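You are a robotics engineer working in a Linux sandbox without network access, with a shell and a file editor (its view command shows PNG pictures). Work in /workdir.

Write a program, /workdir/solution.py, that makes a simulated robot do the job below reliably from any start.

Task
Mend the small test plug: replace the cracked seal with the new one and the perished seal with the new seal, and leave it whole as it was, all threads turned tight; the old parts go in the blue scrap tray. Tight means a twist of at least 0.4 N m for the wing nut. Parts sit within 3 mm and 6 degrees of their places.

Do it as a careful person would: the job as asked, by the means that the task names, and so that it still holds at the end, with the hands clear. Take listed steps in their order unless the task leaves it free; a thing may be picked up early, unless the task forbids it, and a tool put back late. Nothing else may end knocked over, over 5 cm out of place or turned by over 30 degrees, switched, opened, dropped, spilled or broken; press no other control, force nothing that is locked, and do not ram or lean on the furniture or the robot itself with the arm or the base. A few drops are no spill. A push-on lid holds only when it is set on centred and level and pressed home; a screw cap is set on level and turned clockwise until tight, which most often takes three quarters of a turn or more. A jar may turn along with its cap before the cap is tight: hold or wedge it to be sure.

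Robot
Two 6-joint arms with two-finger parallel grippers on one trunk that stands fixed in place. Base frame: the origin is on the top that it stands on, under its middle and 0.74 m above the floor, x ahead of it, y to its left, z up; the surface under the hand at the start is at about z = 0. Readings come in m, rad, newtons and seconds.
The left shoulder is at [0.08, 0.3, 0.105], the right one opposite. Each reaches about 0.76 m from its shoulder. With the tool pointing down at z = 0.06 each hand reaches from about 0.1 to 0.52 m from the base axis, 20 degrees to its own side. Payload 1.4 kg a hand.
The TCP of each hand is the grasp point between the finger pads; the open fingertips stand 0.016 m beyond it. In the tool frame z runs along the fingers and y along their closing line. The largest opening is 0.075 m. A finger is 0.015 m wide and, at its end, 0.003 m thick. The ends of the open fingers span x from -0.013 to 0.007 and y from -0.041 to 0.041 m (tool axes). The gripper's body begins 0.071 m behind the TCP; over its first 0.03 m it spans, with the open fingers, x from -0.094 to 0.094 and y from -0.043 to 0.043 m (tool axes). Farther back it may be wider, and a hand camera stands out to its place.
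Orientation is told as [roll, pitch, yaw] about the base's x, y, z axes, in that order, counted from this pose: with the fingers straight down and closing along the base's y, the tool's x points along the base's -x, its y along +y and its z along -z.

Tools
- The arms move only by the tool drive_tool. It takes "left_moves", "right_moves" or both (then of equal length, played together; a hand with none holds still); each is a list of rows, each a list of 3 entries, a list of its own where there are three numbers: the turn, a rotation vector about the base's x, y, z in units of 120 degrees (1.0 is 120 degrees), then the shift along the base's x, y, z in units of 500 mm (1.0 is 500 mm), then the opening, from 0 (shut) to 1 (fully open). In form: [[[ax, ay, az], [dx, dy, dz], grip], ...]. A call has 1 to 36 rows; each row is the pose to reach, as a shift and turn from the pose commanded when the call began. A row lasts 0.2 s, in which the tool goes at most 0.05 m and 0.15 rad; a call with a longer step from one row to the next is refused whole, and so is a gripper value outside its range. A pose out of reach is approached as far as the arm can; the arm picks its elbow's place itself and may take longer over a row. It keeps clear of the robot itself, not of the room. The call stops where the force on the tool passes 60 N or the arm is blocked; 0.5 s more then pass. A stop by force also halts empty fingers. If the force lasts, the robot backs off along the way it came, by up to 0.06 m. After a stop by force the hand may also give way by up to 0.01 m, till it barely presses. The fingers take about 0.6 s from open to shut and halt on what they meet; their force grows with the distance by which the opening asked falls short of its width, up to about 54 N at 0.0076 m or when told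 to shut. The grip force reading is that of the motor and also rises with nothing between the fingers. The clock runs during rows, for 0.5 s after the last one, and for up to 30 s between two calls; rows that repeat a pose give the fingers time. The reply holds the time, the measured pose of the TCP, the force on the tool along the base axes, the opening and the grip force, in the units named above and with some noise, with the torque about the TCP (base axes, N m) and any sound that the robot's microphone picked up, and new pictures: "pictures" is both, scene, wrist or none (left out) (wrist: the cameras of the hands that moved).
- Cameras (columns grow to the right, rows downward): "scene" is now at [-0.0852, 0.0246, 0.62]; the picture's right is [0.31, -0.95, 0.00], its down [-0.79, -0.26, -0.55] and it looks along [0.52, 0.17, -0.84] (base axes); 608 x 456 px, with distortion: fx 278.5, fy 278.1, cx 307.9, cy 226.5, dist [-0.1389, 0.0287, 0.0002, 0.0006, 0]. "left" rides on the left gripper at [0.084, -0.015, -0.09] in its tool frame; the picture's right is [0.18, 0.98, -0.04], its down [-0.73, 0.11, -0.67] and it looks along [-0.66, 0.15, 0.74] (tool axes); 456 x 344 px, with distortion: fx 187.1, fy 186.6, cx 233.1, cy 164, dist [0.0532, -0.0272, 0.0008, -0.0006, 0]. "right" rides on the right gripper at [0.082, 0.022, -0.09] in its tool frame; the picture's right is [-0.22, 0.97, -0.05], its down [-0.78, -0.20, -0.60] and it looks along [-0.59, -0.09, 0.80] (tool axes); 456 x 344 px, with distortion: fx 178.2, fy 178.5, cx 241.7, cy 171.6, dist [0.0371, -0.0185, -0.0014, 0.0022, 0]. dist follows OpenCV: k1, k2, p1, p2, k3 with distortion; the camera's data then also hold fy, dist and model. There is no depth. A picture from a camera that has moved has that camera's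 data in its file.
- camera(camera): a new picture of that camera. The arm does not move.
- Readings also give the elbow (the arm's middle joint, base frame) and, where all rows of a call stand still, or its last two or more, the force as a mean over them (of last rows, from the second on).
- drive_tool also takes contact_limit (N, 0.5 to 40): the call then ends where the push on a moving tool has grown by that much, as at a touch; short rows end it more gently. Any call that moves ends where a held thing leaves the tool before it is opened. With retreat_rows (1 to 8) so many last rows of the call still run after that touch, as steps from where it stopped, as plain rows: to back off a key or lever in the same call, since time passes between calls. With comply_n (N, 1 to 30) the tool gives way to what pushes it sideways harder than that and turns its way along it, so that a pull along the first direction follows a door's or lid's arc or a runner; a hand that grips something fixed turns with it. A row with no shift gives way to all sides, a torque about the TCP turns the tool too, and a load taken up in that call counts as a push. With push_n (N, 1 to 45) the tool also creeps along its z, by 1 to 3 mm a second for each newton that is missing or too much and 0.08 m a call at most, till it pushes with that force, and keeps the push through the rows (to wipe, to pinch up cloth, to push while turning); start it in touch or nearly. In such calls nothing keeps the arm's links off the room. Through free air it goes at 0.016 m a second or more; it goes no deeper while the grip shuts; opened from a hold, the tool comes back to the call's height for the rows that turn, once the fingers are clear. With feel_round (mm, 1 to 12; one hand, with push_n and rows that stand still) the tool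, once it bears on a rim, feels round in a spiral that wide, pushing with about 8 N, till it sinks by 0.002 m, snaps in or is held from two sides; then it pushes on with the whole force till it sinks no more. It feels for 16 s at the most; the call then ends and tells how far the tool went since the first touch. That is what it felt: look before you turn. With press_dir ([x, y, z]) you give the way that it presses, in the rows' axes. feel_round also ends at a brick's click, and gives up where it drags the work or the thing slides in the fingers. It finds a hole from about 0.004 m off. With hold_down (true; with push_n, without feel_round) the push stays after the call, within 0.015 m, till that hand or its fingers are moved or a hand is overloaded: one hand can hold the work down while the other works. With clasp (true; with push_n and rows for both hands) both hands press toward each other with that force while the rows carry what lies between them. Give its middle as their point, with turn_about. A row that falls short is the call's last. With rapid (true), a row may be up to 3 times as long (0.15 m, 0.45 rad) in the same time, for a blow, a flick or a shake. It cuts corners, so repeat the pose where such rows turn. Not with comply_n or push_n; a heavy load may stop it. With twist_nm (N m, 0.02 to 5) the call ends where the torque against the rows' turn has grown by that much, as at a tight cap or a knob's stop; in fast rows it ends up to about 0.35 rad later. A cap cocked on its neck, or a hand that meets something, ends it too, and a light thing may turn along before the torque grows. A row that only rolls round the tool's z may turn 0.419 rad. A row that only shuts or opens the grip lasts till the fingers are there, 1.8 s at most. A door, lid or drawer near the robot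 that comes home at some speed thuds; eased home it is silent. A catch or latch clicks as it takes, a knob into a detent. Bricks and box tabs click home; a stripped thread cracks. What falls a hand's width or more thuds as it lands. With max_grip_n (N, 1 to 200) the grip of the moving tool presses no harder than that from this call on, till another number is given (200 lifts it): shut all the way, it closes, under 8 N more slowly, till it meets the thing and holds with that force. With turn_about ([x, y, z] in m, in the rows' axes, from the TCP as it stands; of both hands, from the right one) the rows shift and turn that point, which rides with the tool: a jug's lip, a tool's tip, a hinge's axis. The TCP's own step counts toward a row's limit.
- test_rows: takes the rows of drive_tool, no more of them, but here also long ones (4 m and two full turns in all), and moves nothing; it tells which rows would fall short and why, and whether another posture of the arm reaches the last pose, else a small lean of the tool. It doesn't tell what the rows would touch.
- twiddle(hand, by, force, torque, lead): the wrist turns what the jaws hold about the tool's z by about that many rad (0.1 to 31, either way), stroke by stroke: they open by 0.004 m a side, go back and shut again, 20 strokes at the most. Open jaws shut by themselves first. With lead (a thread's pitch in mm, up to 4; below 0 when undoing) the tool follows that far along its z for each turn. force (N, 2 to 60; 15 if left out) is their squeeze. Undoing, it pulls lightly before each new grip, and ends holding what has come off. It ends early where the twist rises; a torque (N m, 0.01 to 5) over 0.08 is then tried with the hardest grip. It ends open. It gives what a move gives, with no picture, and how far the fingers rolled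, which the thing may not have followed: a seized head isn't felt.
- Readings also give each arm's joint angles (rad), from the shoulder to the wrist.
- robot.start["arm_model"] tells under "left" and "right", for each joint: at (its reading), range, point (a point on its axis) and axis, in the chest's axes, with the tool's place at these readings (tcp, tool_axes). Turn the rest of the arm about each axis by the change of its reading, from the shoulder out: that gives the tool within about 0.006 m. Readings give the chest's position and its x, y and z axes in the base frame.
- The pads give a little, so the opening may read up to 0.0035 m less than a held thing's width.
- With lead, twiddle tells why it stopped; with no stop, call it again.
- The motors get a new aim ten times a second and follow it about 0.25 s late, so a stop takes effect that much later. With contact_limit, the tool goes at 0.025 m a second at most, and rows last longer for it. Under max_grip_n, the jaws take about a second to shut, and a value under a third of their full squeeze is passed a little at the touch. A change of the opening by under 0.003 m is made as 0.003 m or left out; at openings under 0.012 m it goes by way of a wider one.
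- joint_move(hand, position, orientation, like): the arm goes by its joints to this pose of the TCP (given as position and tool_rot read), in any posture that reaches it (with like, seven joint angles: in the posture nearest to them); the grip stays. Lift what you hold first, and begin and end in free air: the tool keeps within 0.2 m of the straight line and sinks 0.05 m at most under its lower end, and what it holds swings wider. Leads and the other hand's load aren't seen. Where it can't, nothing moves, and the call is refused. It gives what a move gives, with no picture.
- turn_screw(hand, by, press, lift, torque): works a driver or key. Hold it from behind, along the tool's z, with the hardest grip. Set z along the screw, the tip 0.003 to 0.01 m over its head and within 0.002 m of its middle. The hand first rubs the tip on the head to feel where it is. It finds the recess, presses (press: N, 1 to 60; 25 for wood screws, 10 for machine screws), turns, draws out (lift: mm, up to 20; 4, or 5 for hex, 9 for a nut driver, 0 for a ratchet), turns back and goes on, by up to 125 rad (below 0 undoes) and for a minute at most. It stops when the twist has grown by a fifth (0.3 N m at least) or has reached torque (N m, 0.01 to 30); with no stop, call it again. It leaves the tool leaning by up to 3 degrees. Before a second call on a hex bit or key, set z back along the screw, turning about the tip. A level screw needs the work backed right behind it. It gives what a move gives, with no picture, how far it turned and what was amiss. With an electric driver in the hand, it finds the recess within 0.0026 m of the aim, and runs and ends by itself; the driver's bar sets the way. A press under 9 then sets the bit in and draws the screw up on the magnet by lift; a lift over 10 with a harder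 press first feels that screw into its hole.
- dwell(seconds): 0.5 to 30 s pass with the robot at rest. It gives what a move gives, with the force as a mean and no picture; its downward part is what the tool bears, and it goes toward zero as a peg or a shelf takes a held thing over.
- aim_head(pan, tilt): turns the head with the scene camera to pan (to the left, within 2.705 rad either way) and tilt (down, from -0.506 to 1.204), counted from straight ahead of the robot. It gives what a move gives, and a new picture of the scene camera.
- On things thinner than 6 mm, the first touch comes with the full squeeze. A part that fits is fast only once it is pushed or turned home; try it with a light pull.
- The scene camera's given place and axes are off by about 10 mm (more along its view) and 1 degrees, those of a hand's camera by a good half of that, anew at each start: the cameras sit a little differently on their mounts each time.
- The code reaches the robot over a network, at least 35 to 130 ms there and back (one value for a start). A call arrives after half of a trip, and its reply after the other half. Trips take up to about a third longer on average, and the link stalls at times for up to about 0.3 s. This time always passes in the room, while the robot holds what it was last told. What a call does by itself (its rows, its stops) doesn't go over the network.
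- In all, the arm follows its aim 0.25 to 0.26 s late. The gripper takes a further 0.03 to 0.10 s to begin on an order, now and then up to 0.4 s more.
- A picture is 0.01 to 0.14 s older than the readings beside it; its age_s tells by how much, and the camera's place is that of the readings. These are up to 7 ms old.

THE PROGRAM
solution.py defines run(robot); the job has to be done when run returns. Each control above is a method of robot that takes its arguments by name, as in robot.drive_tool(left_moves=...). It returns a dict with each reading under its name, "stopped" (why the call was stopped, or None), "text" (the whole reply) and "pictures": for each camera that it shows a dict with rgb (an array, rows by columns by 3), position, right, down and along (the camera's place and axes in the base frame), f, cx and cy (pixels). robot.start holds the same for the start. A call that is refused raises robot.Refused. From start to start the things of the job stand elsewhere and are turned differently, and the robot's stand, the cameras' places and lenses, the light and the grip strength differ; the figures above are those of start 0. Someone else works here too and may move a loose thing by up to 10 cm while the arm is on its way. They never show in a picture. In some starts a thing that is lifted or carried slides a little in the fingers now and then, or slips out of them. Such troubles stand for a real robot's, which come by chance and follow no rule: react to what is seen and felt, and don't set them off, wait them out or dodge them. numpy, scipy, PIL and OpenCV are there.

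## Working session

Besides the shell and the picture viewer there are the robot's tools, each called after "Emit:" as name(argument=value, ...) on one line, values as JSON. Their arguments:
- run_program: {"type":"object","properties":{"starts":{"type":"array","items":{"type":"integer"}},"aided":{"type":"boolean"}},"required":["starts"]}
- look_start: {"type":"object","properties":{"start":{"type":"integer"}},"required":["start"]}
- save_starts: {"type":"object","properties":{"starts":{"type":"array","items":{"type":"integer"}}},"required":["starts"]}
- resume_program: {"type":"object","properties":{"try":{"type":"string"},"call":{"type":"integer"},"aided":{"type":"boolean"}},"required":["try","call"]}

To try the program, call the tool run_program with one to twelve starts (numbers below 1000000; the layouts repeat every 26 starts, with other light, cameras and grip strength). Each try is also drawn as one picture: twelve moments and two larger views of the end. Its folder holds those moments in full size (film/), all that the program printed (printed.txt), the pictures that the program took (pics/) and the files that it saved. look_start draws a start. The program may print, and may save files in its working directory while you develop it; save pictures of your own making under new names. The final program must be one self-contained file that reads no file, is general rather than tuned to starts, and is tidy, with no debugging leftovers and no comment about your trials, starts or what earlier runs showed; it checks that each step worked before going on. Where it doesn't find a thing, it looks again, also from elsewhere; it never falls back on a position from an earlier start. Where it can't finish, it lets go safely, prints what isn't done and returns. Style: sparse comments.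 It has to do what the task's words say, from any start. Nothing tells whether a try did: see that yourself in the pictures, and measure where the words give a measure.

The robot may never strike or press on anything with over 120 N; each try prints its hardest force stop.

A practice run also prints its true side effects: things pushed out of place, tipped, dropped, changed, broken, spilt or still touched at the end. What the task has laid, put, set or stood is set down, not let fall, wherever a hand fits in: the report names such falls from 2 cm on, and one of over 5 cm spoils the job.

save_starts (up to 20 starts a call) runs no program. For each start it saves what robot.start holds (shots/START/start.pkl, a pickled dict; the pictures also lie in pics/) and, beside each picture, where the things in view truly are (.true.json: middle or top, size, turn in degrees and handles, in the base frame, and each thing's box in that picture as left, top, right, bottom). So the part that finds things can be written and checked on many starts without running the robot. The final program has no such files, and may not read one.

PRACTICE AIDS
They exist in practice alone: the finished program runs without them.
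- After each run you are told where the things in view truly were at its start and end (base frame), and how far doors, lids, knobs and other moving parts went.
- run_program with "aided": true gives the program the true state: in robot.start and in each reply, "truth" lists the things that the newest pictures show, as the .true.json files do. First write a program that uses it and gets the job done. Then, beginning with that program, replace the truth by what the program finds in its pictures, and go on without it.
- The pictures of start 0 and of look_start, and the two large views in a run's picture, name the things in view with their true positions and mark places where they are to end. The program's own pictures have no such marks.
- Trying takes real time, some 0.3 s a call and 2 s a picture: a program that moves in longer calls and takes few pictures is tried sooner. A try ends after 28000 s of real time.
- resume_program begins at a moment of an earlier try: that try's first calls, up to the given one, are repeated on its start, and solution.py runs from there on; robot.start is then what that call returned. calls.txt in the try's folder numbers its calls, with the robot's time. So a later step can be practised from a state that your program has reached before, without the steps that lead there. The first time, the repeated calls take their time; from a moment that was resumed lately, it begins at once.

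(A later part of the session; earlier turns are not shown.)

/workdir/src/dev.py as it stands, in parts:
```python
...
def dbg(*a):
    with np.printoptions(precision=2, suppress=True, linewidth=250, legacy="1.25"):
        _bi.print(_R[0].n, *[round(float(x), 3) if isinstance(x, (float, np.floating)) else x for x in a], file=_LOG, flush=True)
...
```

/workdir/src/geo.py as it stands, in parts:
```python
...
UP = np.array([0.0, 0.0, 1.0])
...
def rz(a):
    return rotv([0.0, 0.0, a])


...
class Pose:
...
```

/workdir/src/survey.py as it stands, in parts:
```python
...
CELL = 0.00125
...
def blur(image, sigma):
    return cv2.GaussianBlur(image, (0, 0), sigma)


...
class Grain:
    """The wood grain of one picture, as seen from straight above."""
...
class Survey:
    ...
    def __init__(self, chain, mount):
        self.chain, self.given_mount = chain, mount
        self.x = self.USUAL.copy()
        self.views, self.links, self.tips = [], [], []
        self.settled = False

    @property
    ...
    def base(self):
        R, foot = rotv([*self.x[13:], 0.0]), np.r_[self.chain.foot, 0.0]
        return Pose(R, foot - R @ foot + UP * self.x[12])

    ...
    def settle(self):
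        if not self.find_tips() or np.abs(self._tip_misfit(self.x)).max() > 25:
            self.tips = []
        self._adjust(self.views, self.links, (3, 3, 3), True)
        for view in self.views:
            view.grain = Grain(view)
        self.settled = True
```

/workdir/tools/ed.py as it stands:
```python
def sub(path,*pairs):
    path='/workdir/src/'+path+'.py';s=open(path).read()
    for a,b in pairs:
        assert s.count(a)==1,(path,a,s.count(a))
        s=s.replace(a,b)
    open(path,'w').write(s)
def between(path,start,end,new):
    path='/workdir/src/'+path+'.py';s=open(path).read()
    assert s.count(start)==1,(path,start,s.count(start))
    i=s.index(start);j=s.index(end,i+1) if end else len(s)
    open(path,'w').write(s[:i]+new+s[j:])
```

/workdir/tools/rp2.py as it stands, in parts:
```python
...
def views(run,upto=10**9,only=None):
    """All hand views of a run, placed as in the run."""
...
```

View /workdir/view/a.png

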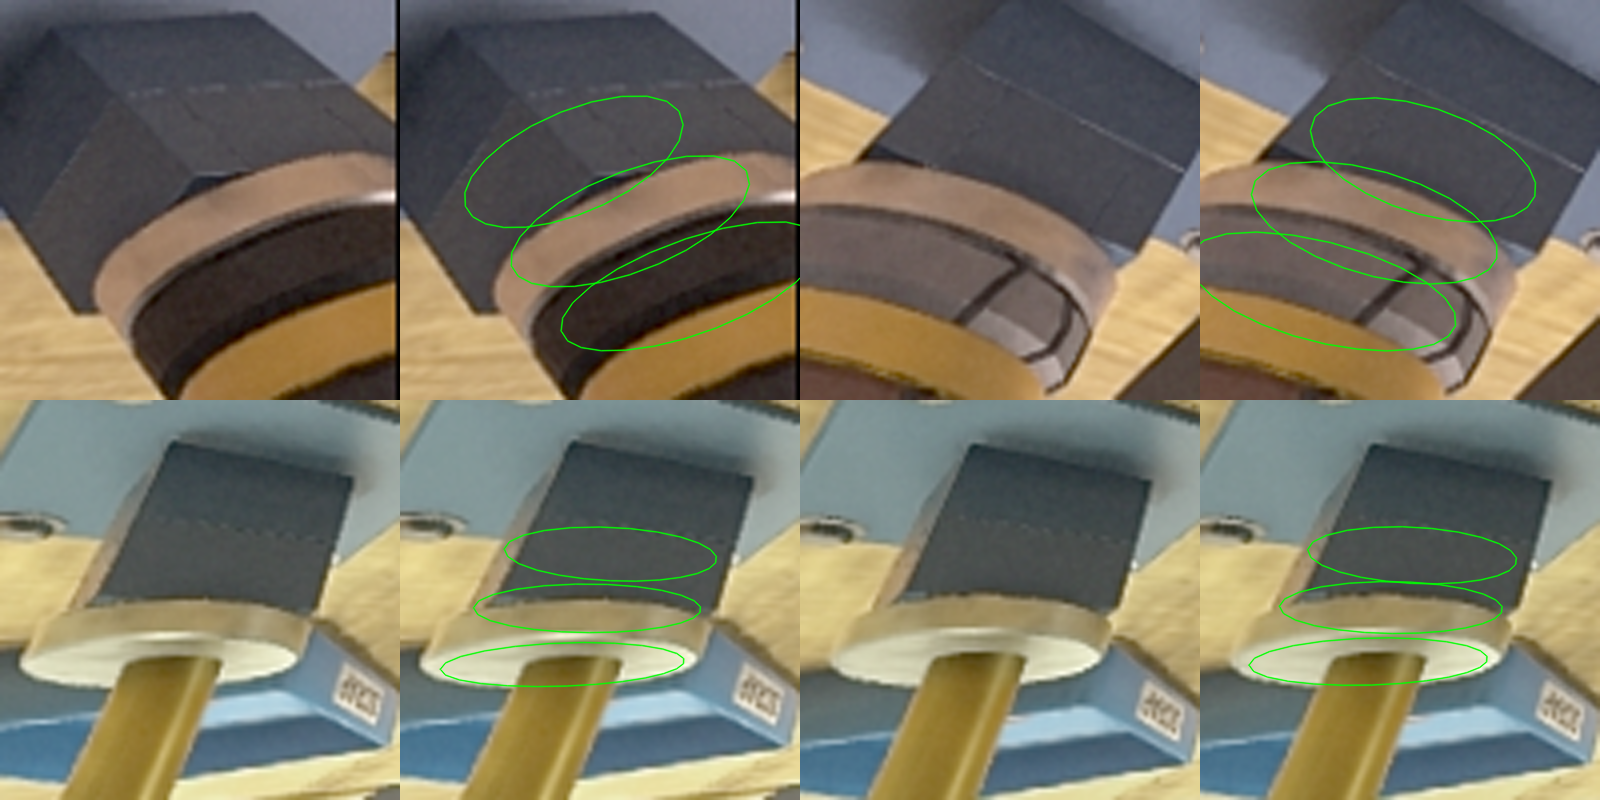

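```bash
cd /workdir && python - <<'EOF'
import sys;sys.path.insert(0,'tools')
from ed import *
sub('survey',("        self.settled = False\n","        self.settled, self.shift = False, Pose()\n"),
("        return Pose(R, foot - R @ foot + UP * self.x[12])","        return self.shift @ Pose(R, foot - R @ foot + UP * self.x[12])"),
('''        self.settled = True
''','''        self.settled = True

    def _mosaic(self, middle, half):
        total = np.zeros((2 * half, 2 * half), np.float32)
        for grain in (view.grain for view in self.views):
            total += cv2.warpAffine(grain.image, np.c_[np.eye(2), grain.origin - middle / CELL + half], total.shape)
        return total / np.sqrt(blur(total * total, 12) + 1)

    def align_to(self, other):
        """Shifts this arm's frame onto that of the other arm, by the grain that both have seen."""
        middle, half, reach = np.array([0.25, 0.0, 0.0]), 280, 40
        fixed, own = other._mosaic(middle[:2], half + reach), self._mosaic(middle[:2], half)
        turns = np.arange(-6.0, 6.1, 0.3)
        turned = (cv2.warpAffine(own, cv2.getRotationMatrix2D((half, half), -turn, 1), own.shape) for turn in turns)
        scores = np.array([cv2.matchTemplate(fixed, image, cv2.TM_CCORR) for image in turned])
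        k, y, x = np.unravel_index(scores.argmax(), scores.shape)
        dbg("align", turns[k], (x - reach) * 1.25, (y - reach) * 1.25, scores.max() / scores.std())
        if scores.max() > 6 * scores.std():
            self.shift = Pose(rz(np.radians(turns[k])), middle + np.r_[x - reach, y - reach, 0] * CELL) @ Pose(p=-middle)
            for view in self.views:
                view.pose = self.shift @ view.pose
                view.grain = Grain(view)
'''))
EOF
cat > /tmp/b.py <<'EOF'
import sys;sys.path.insert(0,'/workdir/tools')
from rp2 import *
for run,m,o,p in (('013_start1','right','left',[.1305,.0075,0]),('013_start4','left','right',[.172,-.216,0]),('013_start8','right','left',[.5592,-.0043,0])):
    L,S,V=views(run,only=[]);t=time.time();S[o].align_to(S[m]);print(S[o].shift(p)*1e3,time.time()-t);S[o].align_to(S[m])
EOF
python /tmp/b.py
```

```text
align -3.552713678800501e-15 17.5 -3.75 21.937363
[148.     3.75   0.  ] 0.5468993186950684
align -3.552713678800501e-15 0.0 0.0 21.94964
align -0.900000000000003 1.25 6.25 14.619094
[ 169.87 -208.5     0.  ] 0.5450811386108398
align -3.552713678800501e-15 0.0 0.0 14.817183
align 0.8999999999999959 3.75 2.5 19.726725
[562.98   3.06   0.  ] 0.5554614067077637
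align -3.552713678800501e-15 0.0 0.0 20.243454
```

```bash
cd /workdir && ls && wc -l src/*.py && cat src/geo.py src/dev.py src/survey.py
```

```text
build.sh
mk.sh
pics
runs
shots
solution.py
src
start0
tools
view
   196 src/arm.py
    76 src/arm0.py
    36 src/base0.py
    21 src/dev.py
    22 src/e1.py
    26 src/e2.py
    17 src/e3.py
    36 src/e4.py
    50 src/e5.py
    36 src/e6.py
    18 src/e7.py
   160 src/geo.py
   355 src/hands.py
   479 src/job.py
    81 src/loc0.py
    71 src/scene.py
    64 src/see0.py
   269 src/sight.py
   295 src/survey.py
  2308 total
import cv2
import numpy as np
from scipy import ndimage, optimize
from scipy.spatial.transform import Rotation

cv2.setNumThreads(1)

DOWN = np.diag([-1.0, 1.0, -1.0])
UP = np.array([0.0, 0.0, 1.0])
SPAN = 0.075        # widest opening
TIP = 0.016         # fingertips beyond the TCP


def rotv(v):
    return cv2.Rodrigues(np.asarray(v, float))[0]


def logr(R):
    return Rotation.from_matrix(R).as_rotvec()


def rz(a):
    return rotv([0.0, 0.0, a])


def norm(v):
    return float(np.linalg.norm(v))


def wrap(a, period=2 * np.pi):
    return (a + period / 2) % period - period / 2


def skew(v):
    v = np.asarray(v)
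    S = np.zeros(v.shape + (3,))
    S[..., 0, 1], S[..., 0, 2], S[..., 1, 2] = -v[..., 2], v[..., 1], -v[..., 0]
    return S - np.swapaxes(S, -1, -2)


class Pose:
    def __init__(self, R=np.eye(3), p=np.zeros(3)):
        self.R, self.p = np.array(R, float), np.array(p, float)

    def __matmul__(self, other):
        return Pose(self.R @ other.R, self.R @ other.p + self.p)

    def __call__(self, points):
        return np.asarray(points) @ self.R.T + self.p

    def inv(self):
        return Pose(self.R.T, -self.R.T @ self.p)

    def nudged(self, d):
        return Pose(rotv(d[3:6]) @ self.R, self.p + d[:3])

    def minus(self, other):
        return np.r_[self.p - other.p, logr(self.R @ other.R.T)]


class Lens:
    def __init__(self, picture):
        self.f = np.array([picture["f"], picture.get("fy", picture["f"])])
        self.c = np.array([picture["cx"], picture["cy"]]) - 0.5
        self.dist = np.array(picture.get("dist", np.zeros(5)), float)
        self.size = np.array(picture["rgb"].shape[1::-1])
        k1, k2, _, _, k3 = self.dist
        r = np.linspace(0, 3, 600)
        bent = r * (1 + k1 * r**2 + k2 * r**4 + k3 * r**6)
        flat = np.nonzero(np.diff(bent) < 0.1 * r[1])[0]
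        n = flat[0] if len(flat) else len(r)
        self.r, self.bent = r[:n], bent[:n]

    def _tangential(self, x, y):
        p1, p2 = self.dist[2:4]
        r2 = x * x + y * y
        return 2 * p1 * x * y + p2 * (r2 + 2 * x * x), p1 * (r2 + 2 * y * y) + 2 * p2 * x * y

    def pixels(self, points):
        z = np.maximum(points[..., 2], 1e-4)
        x, y = points[..., 0] / z, points[..., 1] / z
        r2 = x * x + y * y
        k1, k2, _, _, k3 = self.dist
        gain = np.where(r2 < self.r[-1] ** 2, 1 + r2 * (k1 + r2 * (k2 + r2 * k3)), 1.5)
        tx, ty = self._tangential(np.clip(x, -3, 3), np.clip(y, -3, 3))
        return np.stack([x * gain + tx, y * gain + ty], -1) * self.f + self.c

    def rays(self, pixels):
        seen = (np.asarray(pixels, float) - self.c) / self.f
        xy = seen
        for _ in range(3):
            radial = seen - np.stack(self._tangential(xy[..., 0], xy[..., 1]), -1)
            bent = np.maximum(np.linalg.norm(radial, axis=-1, keepdims=True), 1e-9)
            xy = radial * np.interp(bent, self.bent, self.r) / bent
        return np.concatenate([xy, np.ones_like(xy[..., :1])], -1)

    def outline(self, points):
        """The pixels that a convex solid covers."""
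        mask, ahead = np.zeros(self.size[::-1], np.uint8), points[points[:, 2] > 0.005]
        if len(ahead) > 2:
            cv2.fillConvexPoly(mask, cv2.convexHull(np.clip(self.pixels(ahead), -3e3, 3e3).round().astype(np.int32)), 1)
        return mask > 0


def camera_pose(picture):
    u, _, vt = np.linalg.svd(np.array([picture["right"], picture["down"], picture["along"]]).T)
    return Pose(u @ vt, picture["position"])


class View:
    """A picture with the pose of its camera."""

    def __init__(self, picture, pose=None):
        self.rgb = np.ascontiguousarray(picture["rgb"])
        self.lens = Lens(picture)
        self.pose = pose or camera_pose(picture)
        self.hidden = np.zeros(self.rgb.shape[:2], bool)
        self.wood = self.grain = self.q = self.gap = self.tool = None
        self.free, self.agreed = True, 0

    def pixels(self, points):
        return self.lens.pixels(self.pose.inv()(points))

    def outline(self, points):
        return self.lens.outline(self.pose.inv()(points))

    def on_level(self, pixels, z):
        d = self.lens.rays(pixels) @ self.pose.R.T
        return self.pose.p + d * (z - self.pose.p[2]) / np.minimum(d[..., 2:], -1e-3)


class Chain:
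    """Kinematics of one arm."""

    def __init__(self, model, chest):
        use = [i for i, axis in enumerate(model["axis"]) if norm(axis) > 0.5]
        self.use = use
        self.at = np.array(model["at"])[use]
        self.limits = np.array(model["range"])[use]
        self.points = np.array(model["point"])[use] + chest
        self.axes = np.array([np.array(model["axis"][i]) / norm(model["axis"][i]) for i in use])
        u, _, vt = np.linalg.svd(np.array(model["tool_axes"]).T)
        self.tool = Pose(u @ vt, np.array(model["tcp"]) + chest)
        self.foot = self.points[0, :2]

    def _walk(self, q):
        T, points, axes = Pose(), [], []
        for point, axis, angle in zip(self.points, self.axes, q - self.at):
            points.append(T(point))
            axes.append(T.R @ axis)
            R = rotv(axis * angle)
            T = T @ Pose(R, point - R @ point)
        return T @ self.tool, np.array(points), np.array(axes)

    def joints(self, q):
        return self._walk(q)[1]

    def forward(self, q):
        T, points, axes = self._walk(q)
        return T, np.vstack([np.cross(axes, T.p - points).T, axes.T])
import pickle as _pk, builtins as _bi
_LOG = open("trace.txt", "w")
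_R = []
def dbg(*a):
    with np.printoptions(precision=2, suppress=True, linewidth=250, legacy="1.25"):
        _bi.print(_R[0].n, *[round(float(x), 3) if isinstance(x, (float, np.floating)) else x for x in a], file=_LOG, flush=True)
def truth(name):
    name = "new seal" if "new" in name else name
    return [(t["centre"], t.get("yaw"), t.get("tilt")) for t in _R[0].truth if t["name"] == name and "centre" in t]
class Rec:
    def __init__(s, robot):
        s._r = robot; s._f = open("log.pkl", "wb"); s.n = 0; s.start = robot.start; s.Refused = robot.Refused; s.tag = ""; s.truth = []
        _pk.dump(("start", {}, robot.start, ""), s._f); _R.append(s)
    def __getattr__(s, name):
        def f(**kw):
            out = getattr(s._r, name)(**kw); s.n += 1; s.truth = out.get("truth", s.truth)
            _pk.dump((name, kw, {k: v for k, v in out.items() if k != "arm_model"}, s.tag), s._f); s._f.flush()
            extra = [l[:200] for l in out["text"].split("\n") if not l.startswith(("left_", "right_", "t:", "chest", "head", "every row", "taken", "left joints allow", "right joints allow"))]
            if extra and name != "camera": dbg("      >>", name, *extra)
            return out
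        return f
from geo import *


CELL = 0.00125
APEX = np.array([0.003, 0.0015, 0.0178])      # outline tip of a finger, y from its pad


def blur(image, sigma):
    return cv2.GaussianBlur(image, (0, 0), sigma)


def box(xs, ys, zs):
    return np.array([[x, y, z] for x in xs for y in ys for z in zs], float)


def hand_mask(view, mount, gap, margin):
    solids = [box((-0.09, 0.0), (-0.06, 0.06), (-0.066, -0.12))]
    for side in (-1, 1):
        end = box((-0.012, 0.001 + margin), (-margin, 0.003 + margin), (TIP + margin,))
        pad = box((-0.016, 0.008 + margin), (-margin, 0.007 + margin), (0.0,))
        root = box((-0.045, 0.012 + margin), (-margin, 0.03 + margin), (-0.07,))
        solids.append((np.vstack([end, pad, root]) + [0, gap / 2, 0]) * [1, side, 1])
    return np.any([view.lens.outline(mount.inv()(s)) for s in solids], 0)


def tones(rgb, sigma):
    """Log brightness, red over green and green over blue."""
    L = np.log(blur(rgb.astype(np.float32), sigma) + 6)
    return np.dstack([L.mean(2), L[..., 0] - L[..., 1], L[..., 1] - L[..., 2]])


def wood_tone(view, tone):
    v, u = np.mgrid[0:tone.shape[0]:4, 0:tone.shape[1]:4]
    d = view.lens.rays(np.dstack([u, v])) @ view.pose.R.T
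    sample = tone[v, u]
    below = (d[..., 2] < -0.65 * np.linalg.norm(d, axis=2)) & ~view.hidden[v, u]
    warm = below & (sample[..., 1] + sample[..., 2] > 0.2)
    return np.median(sample[warm] if warm.sum() > 50 else sample.reshape(-1, 3), 0)


def wood_mask(view):
    if view.wood is None:
        tone = tones(view.rgb, 1.2)
        light, red, green = wood_tone(view, tone)
        cooler = red + green - tone[..., 1] - tone[..., 2]
        glare = np.clip((blur(view.rgb[..., 0], 1.2) - 235.0) / 15, 0, 1)
        mask = (np.abs(tone[..., 1] - red * (1 - 0.5 * glare)) < 0.2) & (cooler > -0.6) & (tone[..., 0] > light - 1.1)
        mask &= (cooler < 0.08 + 0.14 * (red + green) + 0.7 * red * glare) & ~view.hidden
        mask = cv2.morphologyEx(mask.astype(np.uint8), cv2.MORPH_CLOSE, np.ones((5, 5)))
        view.wood = cv2.erode(mask, np.ones((5, 5)))
    return view.wood


class Grain:
    """The wood grain of one picture, as seen from straight above."""

    def __init__(self, view):
        self.pose = view.pose
        radius = np.clip(2.0 * self.pose.p[2], 0.1, 0.36)
        self.origin = np.floor((self.pose.p[:2] - radius) / CELL).astype(int)
        n = int(2 * radius / CELL) // 4 * 4
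        steps = np.arange(0, n, 4) + 1.5
        x, y = np.meshgrid(steps + self.origin[0], steps + self.origin[1])
        pixels = np.clip(view.pixels(np.dstack([x, y, 0 * x]) * CELL), -1e4, 1e4)
        pixels = cv2.resize(pixels.astype(np.float32), (n, n))
        disc = cv2.circle(np.zeros((n, n), np.float32), (n // 2, n // 2), n // 2 - 3, 1, -1)
        self.mask = mask = cv2.remap(wood_mask(view), pixels, None, cv2.INTER_NEAREST) * disc
        grey = np.log(blur(view.rgb.astype(np.float32).mean(2), 0.5) + 10)
        grey = cv2.remap(grey, pixels, None, cv2.INTER_LINEAR, borderMode=cv2.BORDER_REPLICATE)

        def mean(image, sigma):
            return blur(image * mask, sigma) / (blur(mask, sigma) + 1e-6)

        band = (mean(grey, 0.9) - mean(grey, 4)) * mask
        self.image = band / np.sqrt(mean(band * band, 5) + 1e-4)
        self.cover = cv2.blur(mask, (29, 29))

    def rays(self, cells):
        points = self.pose.inv()(np.c_[cells * CELL, np.zeros(len(cells))])
        return points / points[:, 2:]

    def overlap(self, other):
        lo = np.maximum(self.origin, other.origin)
        hi = np.minimum(self.origin + len(self.mask), other.origin + len(other.mask))
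        if (hi <= lo).any():
            return 0.0
        a, b = (g.mask[lo[1] - g.origin[1]:hi[1] - g.origin[1]:4, lo[0] - g.origin[0]:hi[0] - g.origin[0]:4]
                for g in (self, other))
        return float((a * b).sum())

    def match(self, other, reach, half=14, stride=16):
        """Rays to the same patches in both pictures, and the weight of each pair."""
        found, wide = [], half + reach
        for y in range(half, len(self.mask) - half, stride):
            for x in range(half, len(self.mask) - half, stride):
                u, v = self.origin - other.origin + (x, y)
                if (self.cover[y, x] < 0.75 or min(u, v) < wide or max(u, v) >= len(other.mask) - wide
                        or other.cover[v, u] < 0.65):
                    continue
                score = cv2.matchTemplate(other.image[v - wide:v + wide + 1, u - wide:u + wide + 1],
                                          self.image[y - half:y + half + 1, x - half:x + half + 1],
                                          cv2.TM_CCORR_NORMED)
                _, best, _, (i, j) = cv2.minMaxLoc(score)
                if best < 0.5 or min(i, j) == 0 or max(i, j) == 2 * reach:
                    continue
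                n = score[j - 1:j + 2, i - 1:i + 2].astype(float)
                mixed = (n[0, 2] + n[2, 0] - n[2, 2] - n[0, 0]) / 4
                curve = np.array([[2 * best - n[1, 0] - n[1, 2], mixed], [mixed, 2 * best - n[0, 1] - n[2, 1]]])
                if np.linalg.det(curve) < 1e-4:
                    continue
                fine = np.linalg.solve(curve, np.array([n[1, 2] - n[1, 0], n[2, 1] - n[0, 1]]) / 2)
                if np.abs(fine).max() < 1.2:
                    cell = self.origin + (x, y)
                    weight = np.linalg.cholesky(curve * 30 * best / (1.05 - best)).T
                    found.append((cell, cell + (i - reach, j - reach) + fine, weight))
        if not found:
            return None
        here, there, weight = map(np.array, zip(*found))
        rays = other.rays(there)
        stretch = np.stack([(other.rays(there + e) - rays)[:, :2] for e in np.eye(2)], 2)
        return self.rays(here), rays, weight @ np.linalg.inv(stretch)


def transfer(a, b, rays_a, rays_b, weight):
    """Misfit of bench points carried from camera a to camera b, and its derivatives."""
    d = rays_a @ a.R.T
    d = d / d[:, 2:]
    X = a.p - d * a.p[2]
    seen = (X - b.p) @ b.R
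    uv = seen[:, :2] / seen[:, 2:]
    P = np.concatenate([np.broadcast_to(np.eye(2), (len(X), 2, 2)), -uv[:, :, None]], 2) / seen[:, 2, None, None]
    G = weight @ P @ b.R.T
    M = G @ (np.eye(3) - d[:, :, None] * UP)
    misfit = (weight @ (uv - rays_b[:, :2])[:, :, None])[:, :, 0]
    return misfit, np.concatenate([M, -M @ skew(X - a.p)], 2), np.concatenate([-G, G @ skew(X - b.p)], 2)


class Survey:
    """Learns where one hand truly is from the grain that its camera sees. The bench top is z = 0.

    Unknowns: camera mount (6), joint offsets (6), height of the base (1) and its lean (2).
    """

    SPREAD = np.array([0.006] * 3 + [0.01] * 3 + [0.002, 0.01, 0.015, 0.04, 0.04, 0.04] + [0.008, 0.005, 0.005])
    USUAL = np.r_[np.zeros(14), -0.013]
    SLACK = np.radians([0.13, 0.1, 0.1, 0.1, 0.12, 0.1])

    def __init__(self, chain, mount):
        self.chain, self.given_mount = chain, mount
        self.x = self.USUAL.copy()
        self.views, self.links, self.tips = [], [], []
        self.settled, self.shift = False, Pose()

    @property
    def mount(self):
        return self.given_mount.nudged(self.x[:6])

    @property
    def base(self):
        R, foot = rotv([*self.x[13:], 0.0]), np.r_[self.chain.foot, 0.0]
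        return self.shift @ Pose(R, foot - R @ foot + UP * self.x[12])

    def tool(self, q):
        return self.base @ self.chain.forward(q + self.x[6:12])[0]

    def _kinematic(self, view):
        base = self.base
        tool, J = self.chain.forward(view.q + self.x[6:12])
        tool = base @ tool
        camera = tool @ self.mount
        J = np.kron(np.eye(2), base.R) @ J
        J[:3] -= skew(camera.p - tool.p) @ J[3:]
        lean = np.vstack([-skew(camera.p - np.r_[self.chain.foot, 0.0]), np.eye(3)])[:, :2]
        W = np.linalg.inv(J) / self.SLACK[:, None] * (1.0 if view.free else 0.1)
        Jx = np.hstack([np.kron(np.eye(2), tool.R), J, np.eye(6)[:, 2:3], lean])
        return W @ view.pose.minus(camera), W, -W @ Jx

    def _tip_misfit(self, x):
        back = self.given_mount.nudged(x[:6]).inv()
        return np.concatenate([self.views[0].lens.pixels(back(point)) - pixel for point, pixel in self.tips]) / 0.4

    def _adjust(self, views, links, scales, calibrate):
        slot = {id(v): slice(15 + 6 * i, 21 + 6 * i) for i, v in enumerate(views)}
        own = slice(0, 15)
        agreed = 0
        for scale in scales:
            H, g = np.zeros((15 + 6 * len(views),) * 2), np.zeros(15 + 6 * len(views))

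            def add(misfit, *blocks):
                for rows, A in blocks:
                    g[rows] += A.T @ misfit
                    for columns, B in blocks:
                        H[rows, columns] += A.T @ B

            add((self.x - self.USUAL) / self.SPREAD * calibrate, (own, np.diag(1 / self.SPREAD)))
            if self.tips and calibrate:
                misfit = self._tip_misfit(self.x)
                add(misfit, (own, np.array([self._tip_misfit(self.x + 1e-5 * e) - misfit for e in np.eye(15)]).T / 1e-5))
            for view in views:
                misfit, Jv, Jx = self._kinematic(view)
                w = (1 + misfit @ misfit / 30) ** -0.25
                add(w * misfit, (slot[id(view)], w * Jv), (own, w * Jx * calibrate))
            agreed = 0
            for a, b, pairs in links:
                misfit, Ja, Jb = transfer(a.pose, b.pose, *pairs)
                error = np.linalg.norm(misfit, axis=1)
                agreed += (error < 2.5).sum() * (a is views[-1])
                w = 0.6 / (1 + (error / scale) ** 2)
                add((misfit * w[:, None]).ravel(), *[(slot[id(v)], (J * w[:, None, None]).reshape(-1, 6))
                                                     for v, J in ((a, Ja), (b, Jb)) if id(v) in slot])
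            step = -np.linalg.solve(H, g)
            self.x = self.x + step[own]
            for view in views:
                view.pose = view.pose.nudged(step[slot[id(view)]])
        return agreed

    def _link(self, view, reach):
        view.grain = Grain(view)
        nearest = sorted(self.views, key=lambda other: -view.grain.overlap(other.grain))[:4]
        pairs = [(other, view.grain.match(other.grain, reach)) for other in nearest]
        return [(view, other, found) for other, found in pairs if found]

    def place(self, view):
        """Sets the pose of a new view; until settled, it also refines the arm's geometry."""
        view.pose = guess = self.tool(view.q) @ self.mount
        if self.settled:
            links = self._link(view, 5 if view.free else 9)
            view.agreed = self._adjust([view], links, (10, 6, 3, 3), False)
            if view.agreed < max(25, 0.5 * sum(len(link[2][0]) for link in links)):
                view.pose, view.agreed = guess, 0
            view.grain = None
            return
        for reach, scales in ((14, (40, 20, 10, 6)), (4, (5, 3, 3))):
            links = self._link(view, reach)
            if links:
                self._adjust([view], links, scales, False)
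                view.agreed = self._adjust(self.views + [view], self.links + links, scales, True)
            for other in self.views + [view]:
                if np.abs(other.pose.minus(other.grain.pose) / np.repeat([0.002, 0.005], 3)).max() > 1:
                    other.grain = Grain(other)
        self.views.append(view)
        self.links += links

    def find_tips(self):
        """Ties the camera to the open fingers, which stand still in all pictures."""
        views = [v for v in self.views if v.gap > SPAN - 0.001]
        lens, back = views[0].lens, self.mount.inv()
        stack = np.percentile([v.rgb.mean(2) for v in views], 75, axis=0).astype(np.float32)
        self.tips = []
        for side in (-1, 1):
            point = (APEX + [0, SPAN / 2, 0]) * [1, side, 1]
            tip, root = lens.pixels(back(np.array([point, point + [0.0, side * 0.003, -0.025]])))
            along = (tip - root) / norm(tip - root)
            a, b = np.meshgrid(np.arange(-22, 22, 0.2), np.arange(-22, 22, 0.2), indexing="ij")
            pixels = tip + a[..., None] * along + b[..., None] * [-along[1], along[0]]
            patch = cv2.remap(stack, pixels.astype(np.float32), None, cv2.INTER_CUBIC)
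            dark, near = np.percentile(patch, 3), a > -99
            for _ in range(2):
                labels, _ = ndimage.label(patch < (dark + np.percentile(patch[near], 65)) / 2)
                if not labels[0].any():
                    return False
                finger = labels == np.bincount(labels[0][labels[0] > 0]).argmax()
                end = finger & (a > a[finger].max() - 1.5)
                near = np.hypot(a - a[end].mean(), b - b[end].mean()) < 6
            self.tips.append((point, tip + a[end].max() * along + b[end].mean() * np.array([-along[1], along[0]])))
        return True

    def settle(self):
        if not self.find_tips() or np.abs(self._tip_misfit(self.x)).max() > 25:
            self.tips = []
        self._adjust(self.views, self.links, (3, 3, 3), True)
        for view in self.views:
            view.grain = Grain(view)
        self.settled = True

    def _mosaic(self, middle, half):
        total = np.zeros((2 * half, 2 * half), np.float32)
        for grain in (view.grain for view in self.views):
            total += cv2.warpAffine(grain.image, np.c_[np.eye(2), grain.origin - middle / CELL + half], total.shape)
        return total / np.sqrt(blur(total * total, 12) + 1)

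    def align_to(self, other):
        """Shifts this arm's frame onto that of the other arm, by the grain that both have seen."""
        middle, half, reach = np.array([0.25, 0.0, 0.0]), 280, 40
        fixed, own = other._mosaic(middle[:2], half + reach), self._mosaic(middle[:2], half)
        turns = np.arange(-6.0, 6.1, 0.3)
        turned = (cv2.warpAffine(own, cv2.getRotationMatrix2D((half, half), -turn, 1), own.shape) for turn in turns)
        scores = np.array([cv2.matchTemplate(fixed, image, cv2.TM_CCORR) for image in turned])
        k, y, x = np.unravel_index(scores.argmax(), scores.shape)
        dbg("align", turns[k], (x - reach) * 1.25, (y - reach) * 1.25, scores.max() / scores.std())
        if scores.max() > 6 * scores.std():
            self.shift = Pose(rz(np.radians(turns[k])), middle + np.r_[x - reach, y - reach, 0] * CELL) @ Pose(p=-middle)
            for view in self.views:
                view.pose = self.shift @ view.pose
                view.grain = Grain(view)
```

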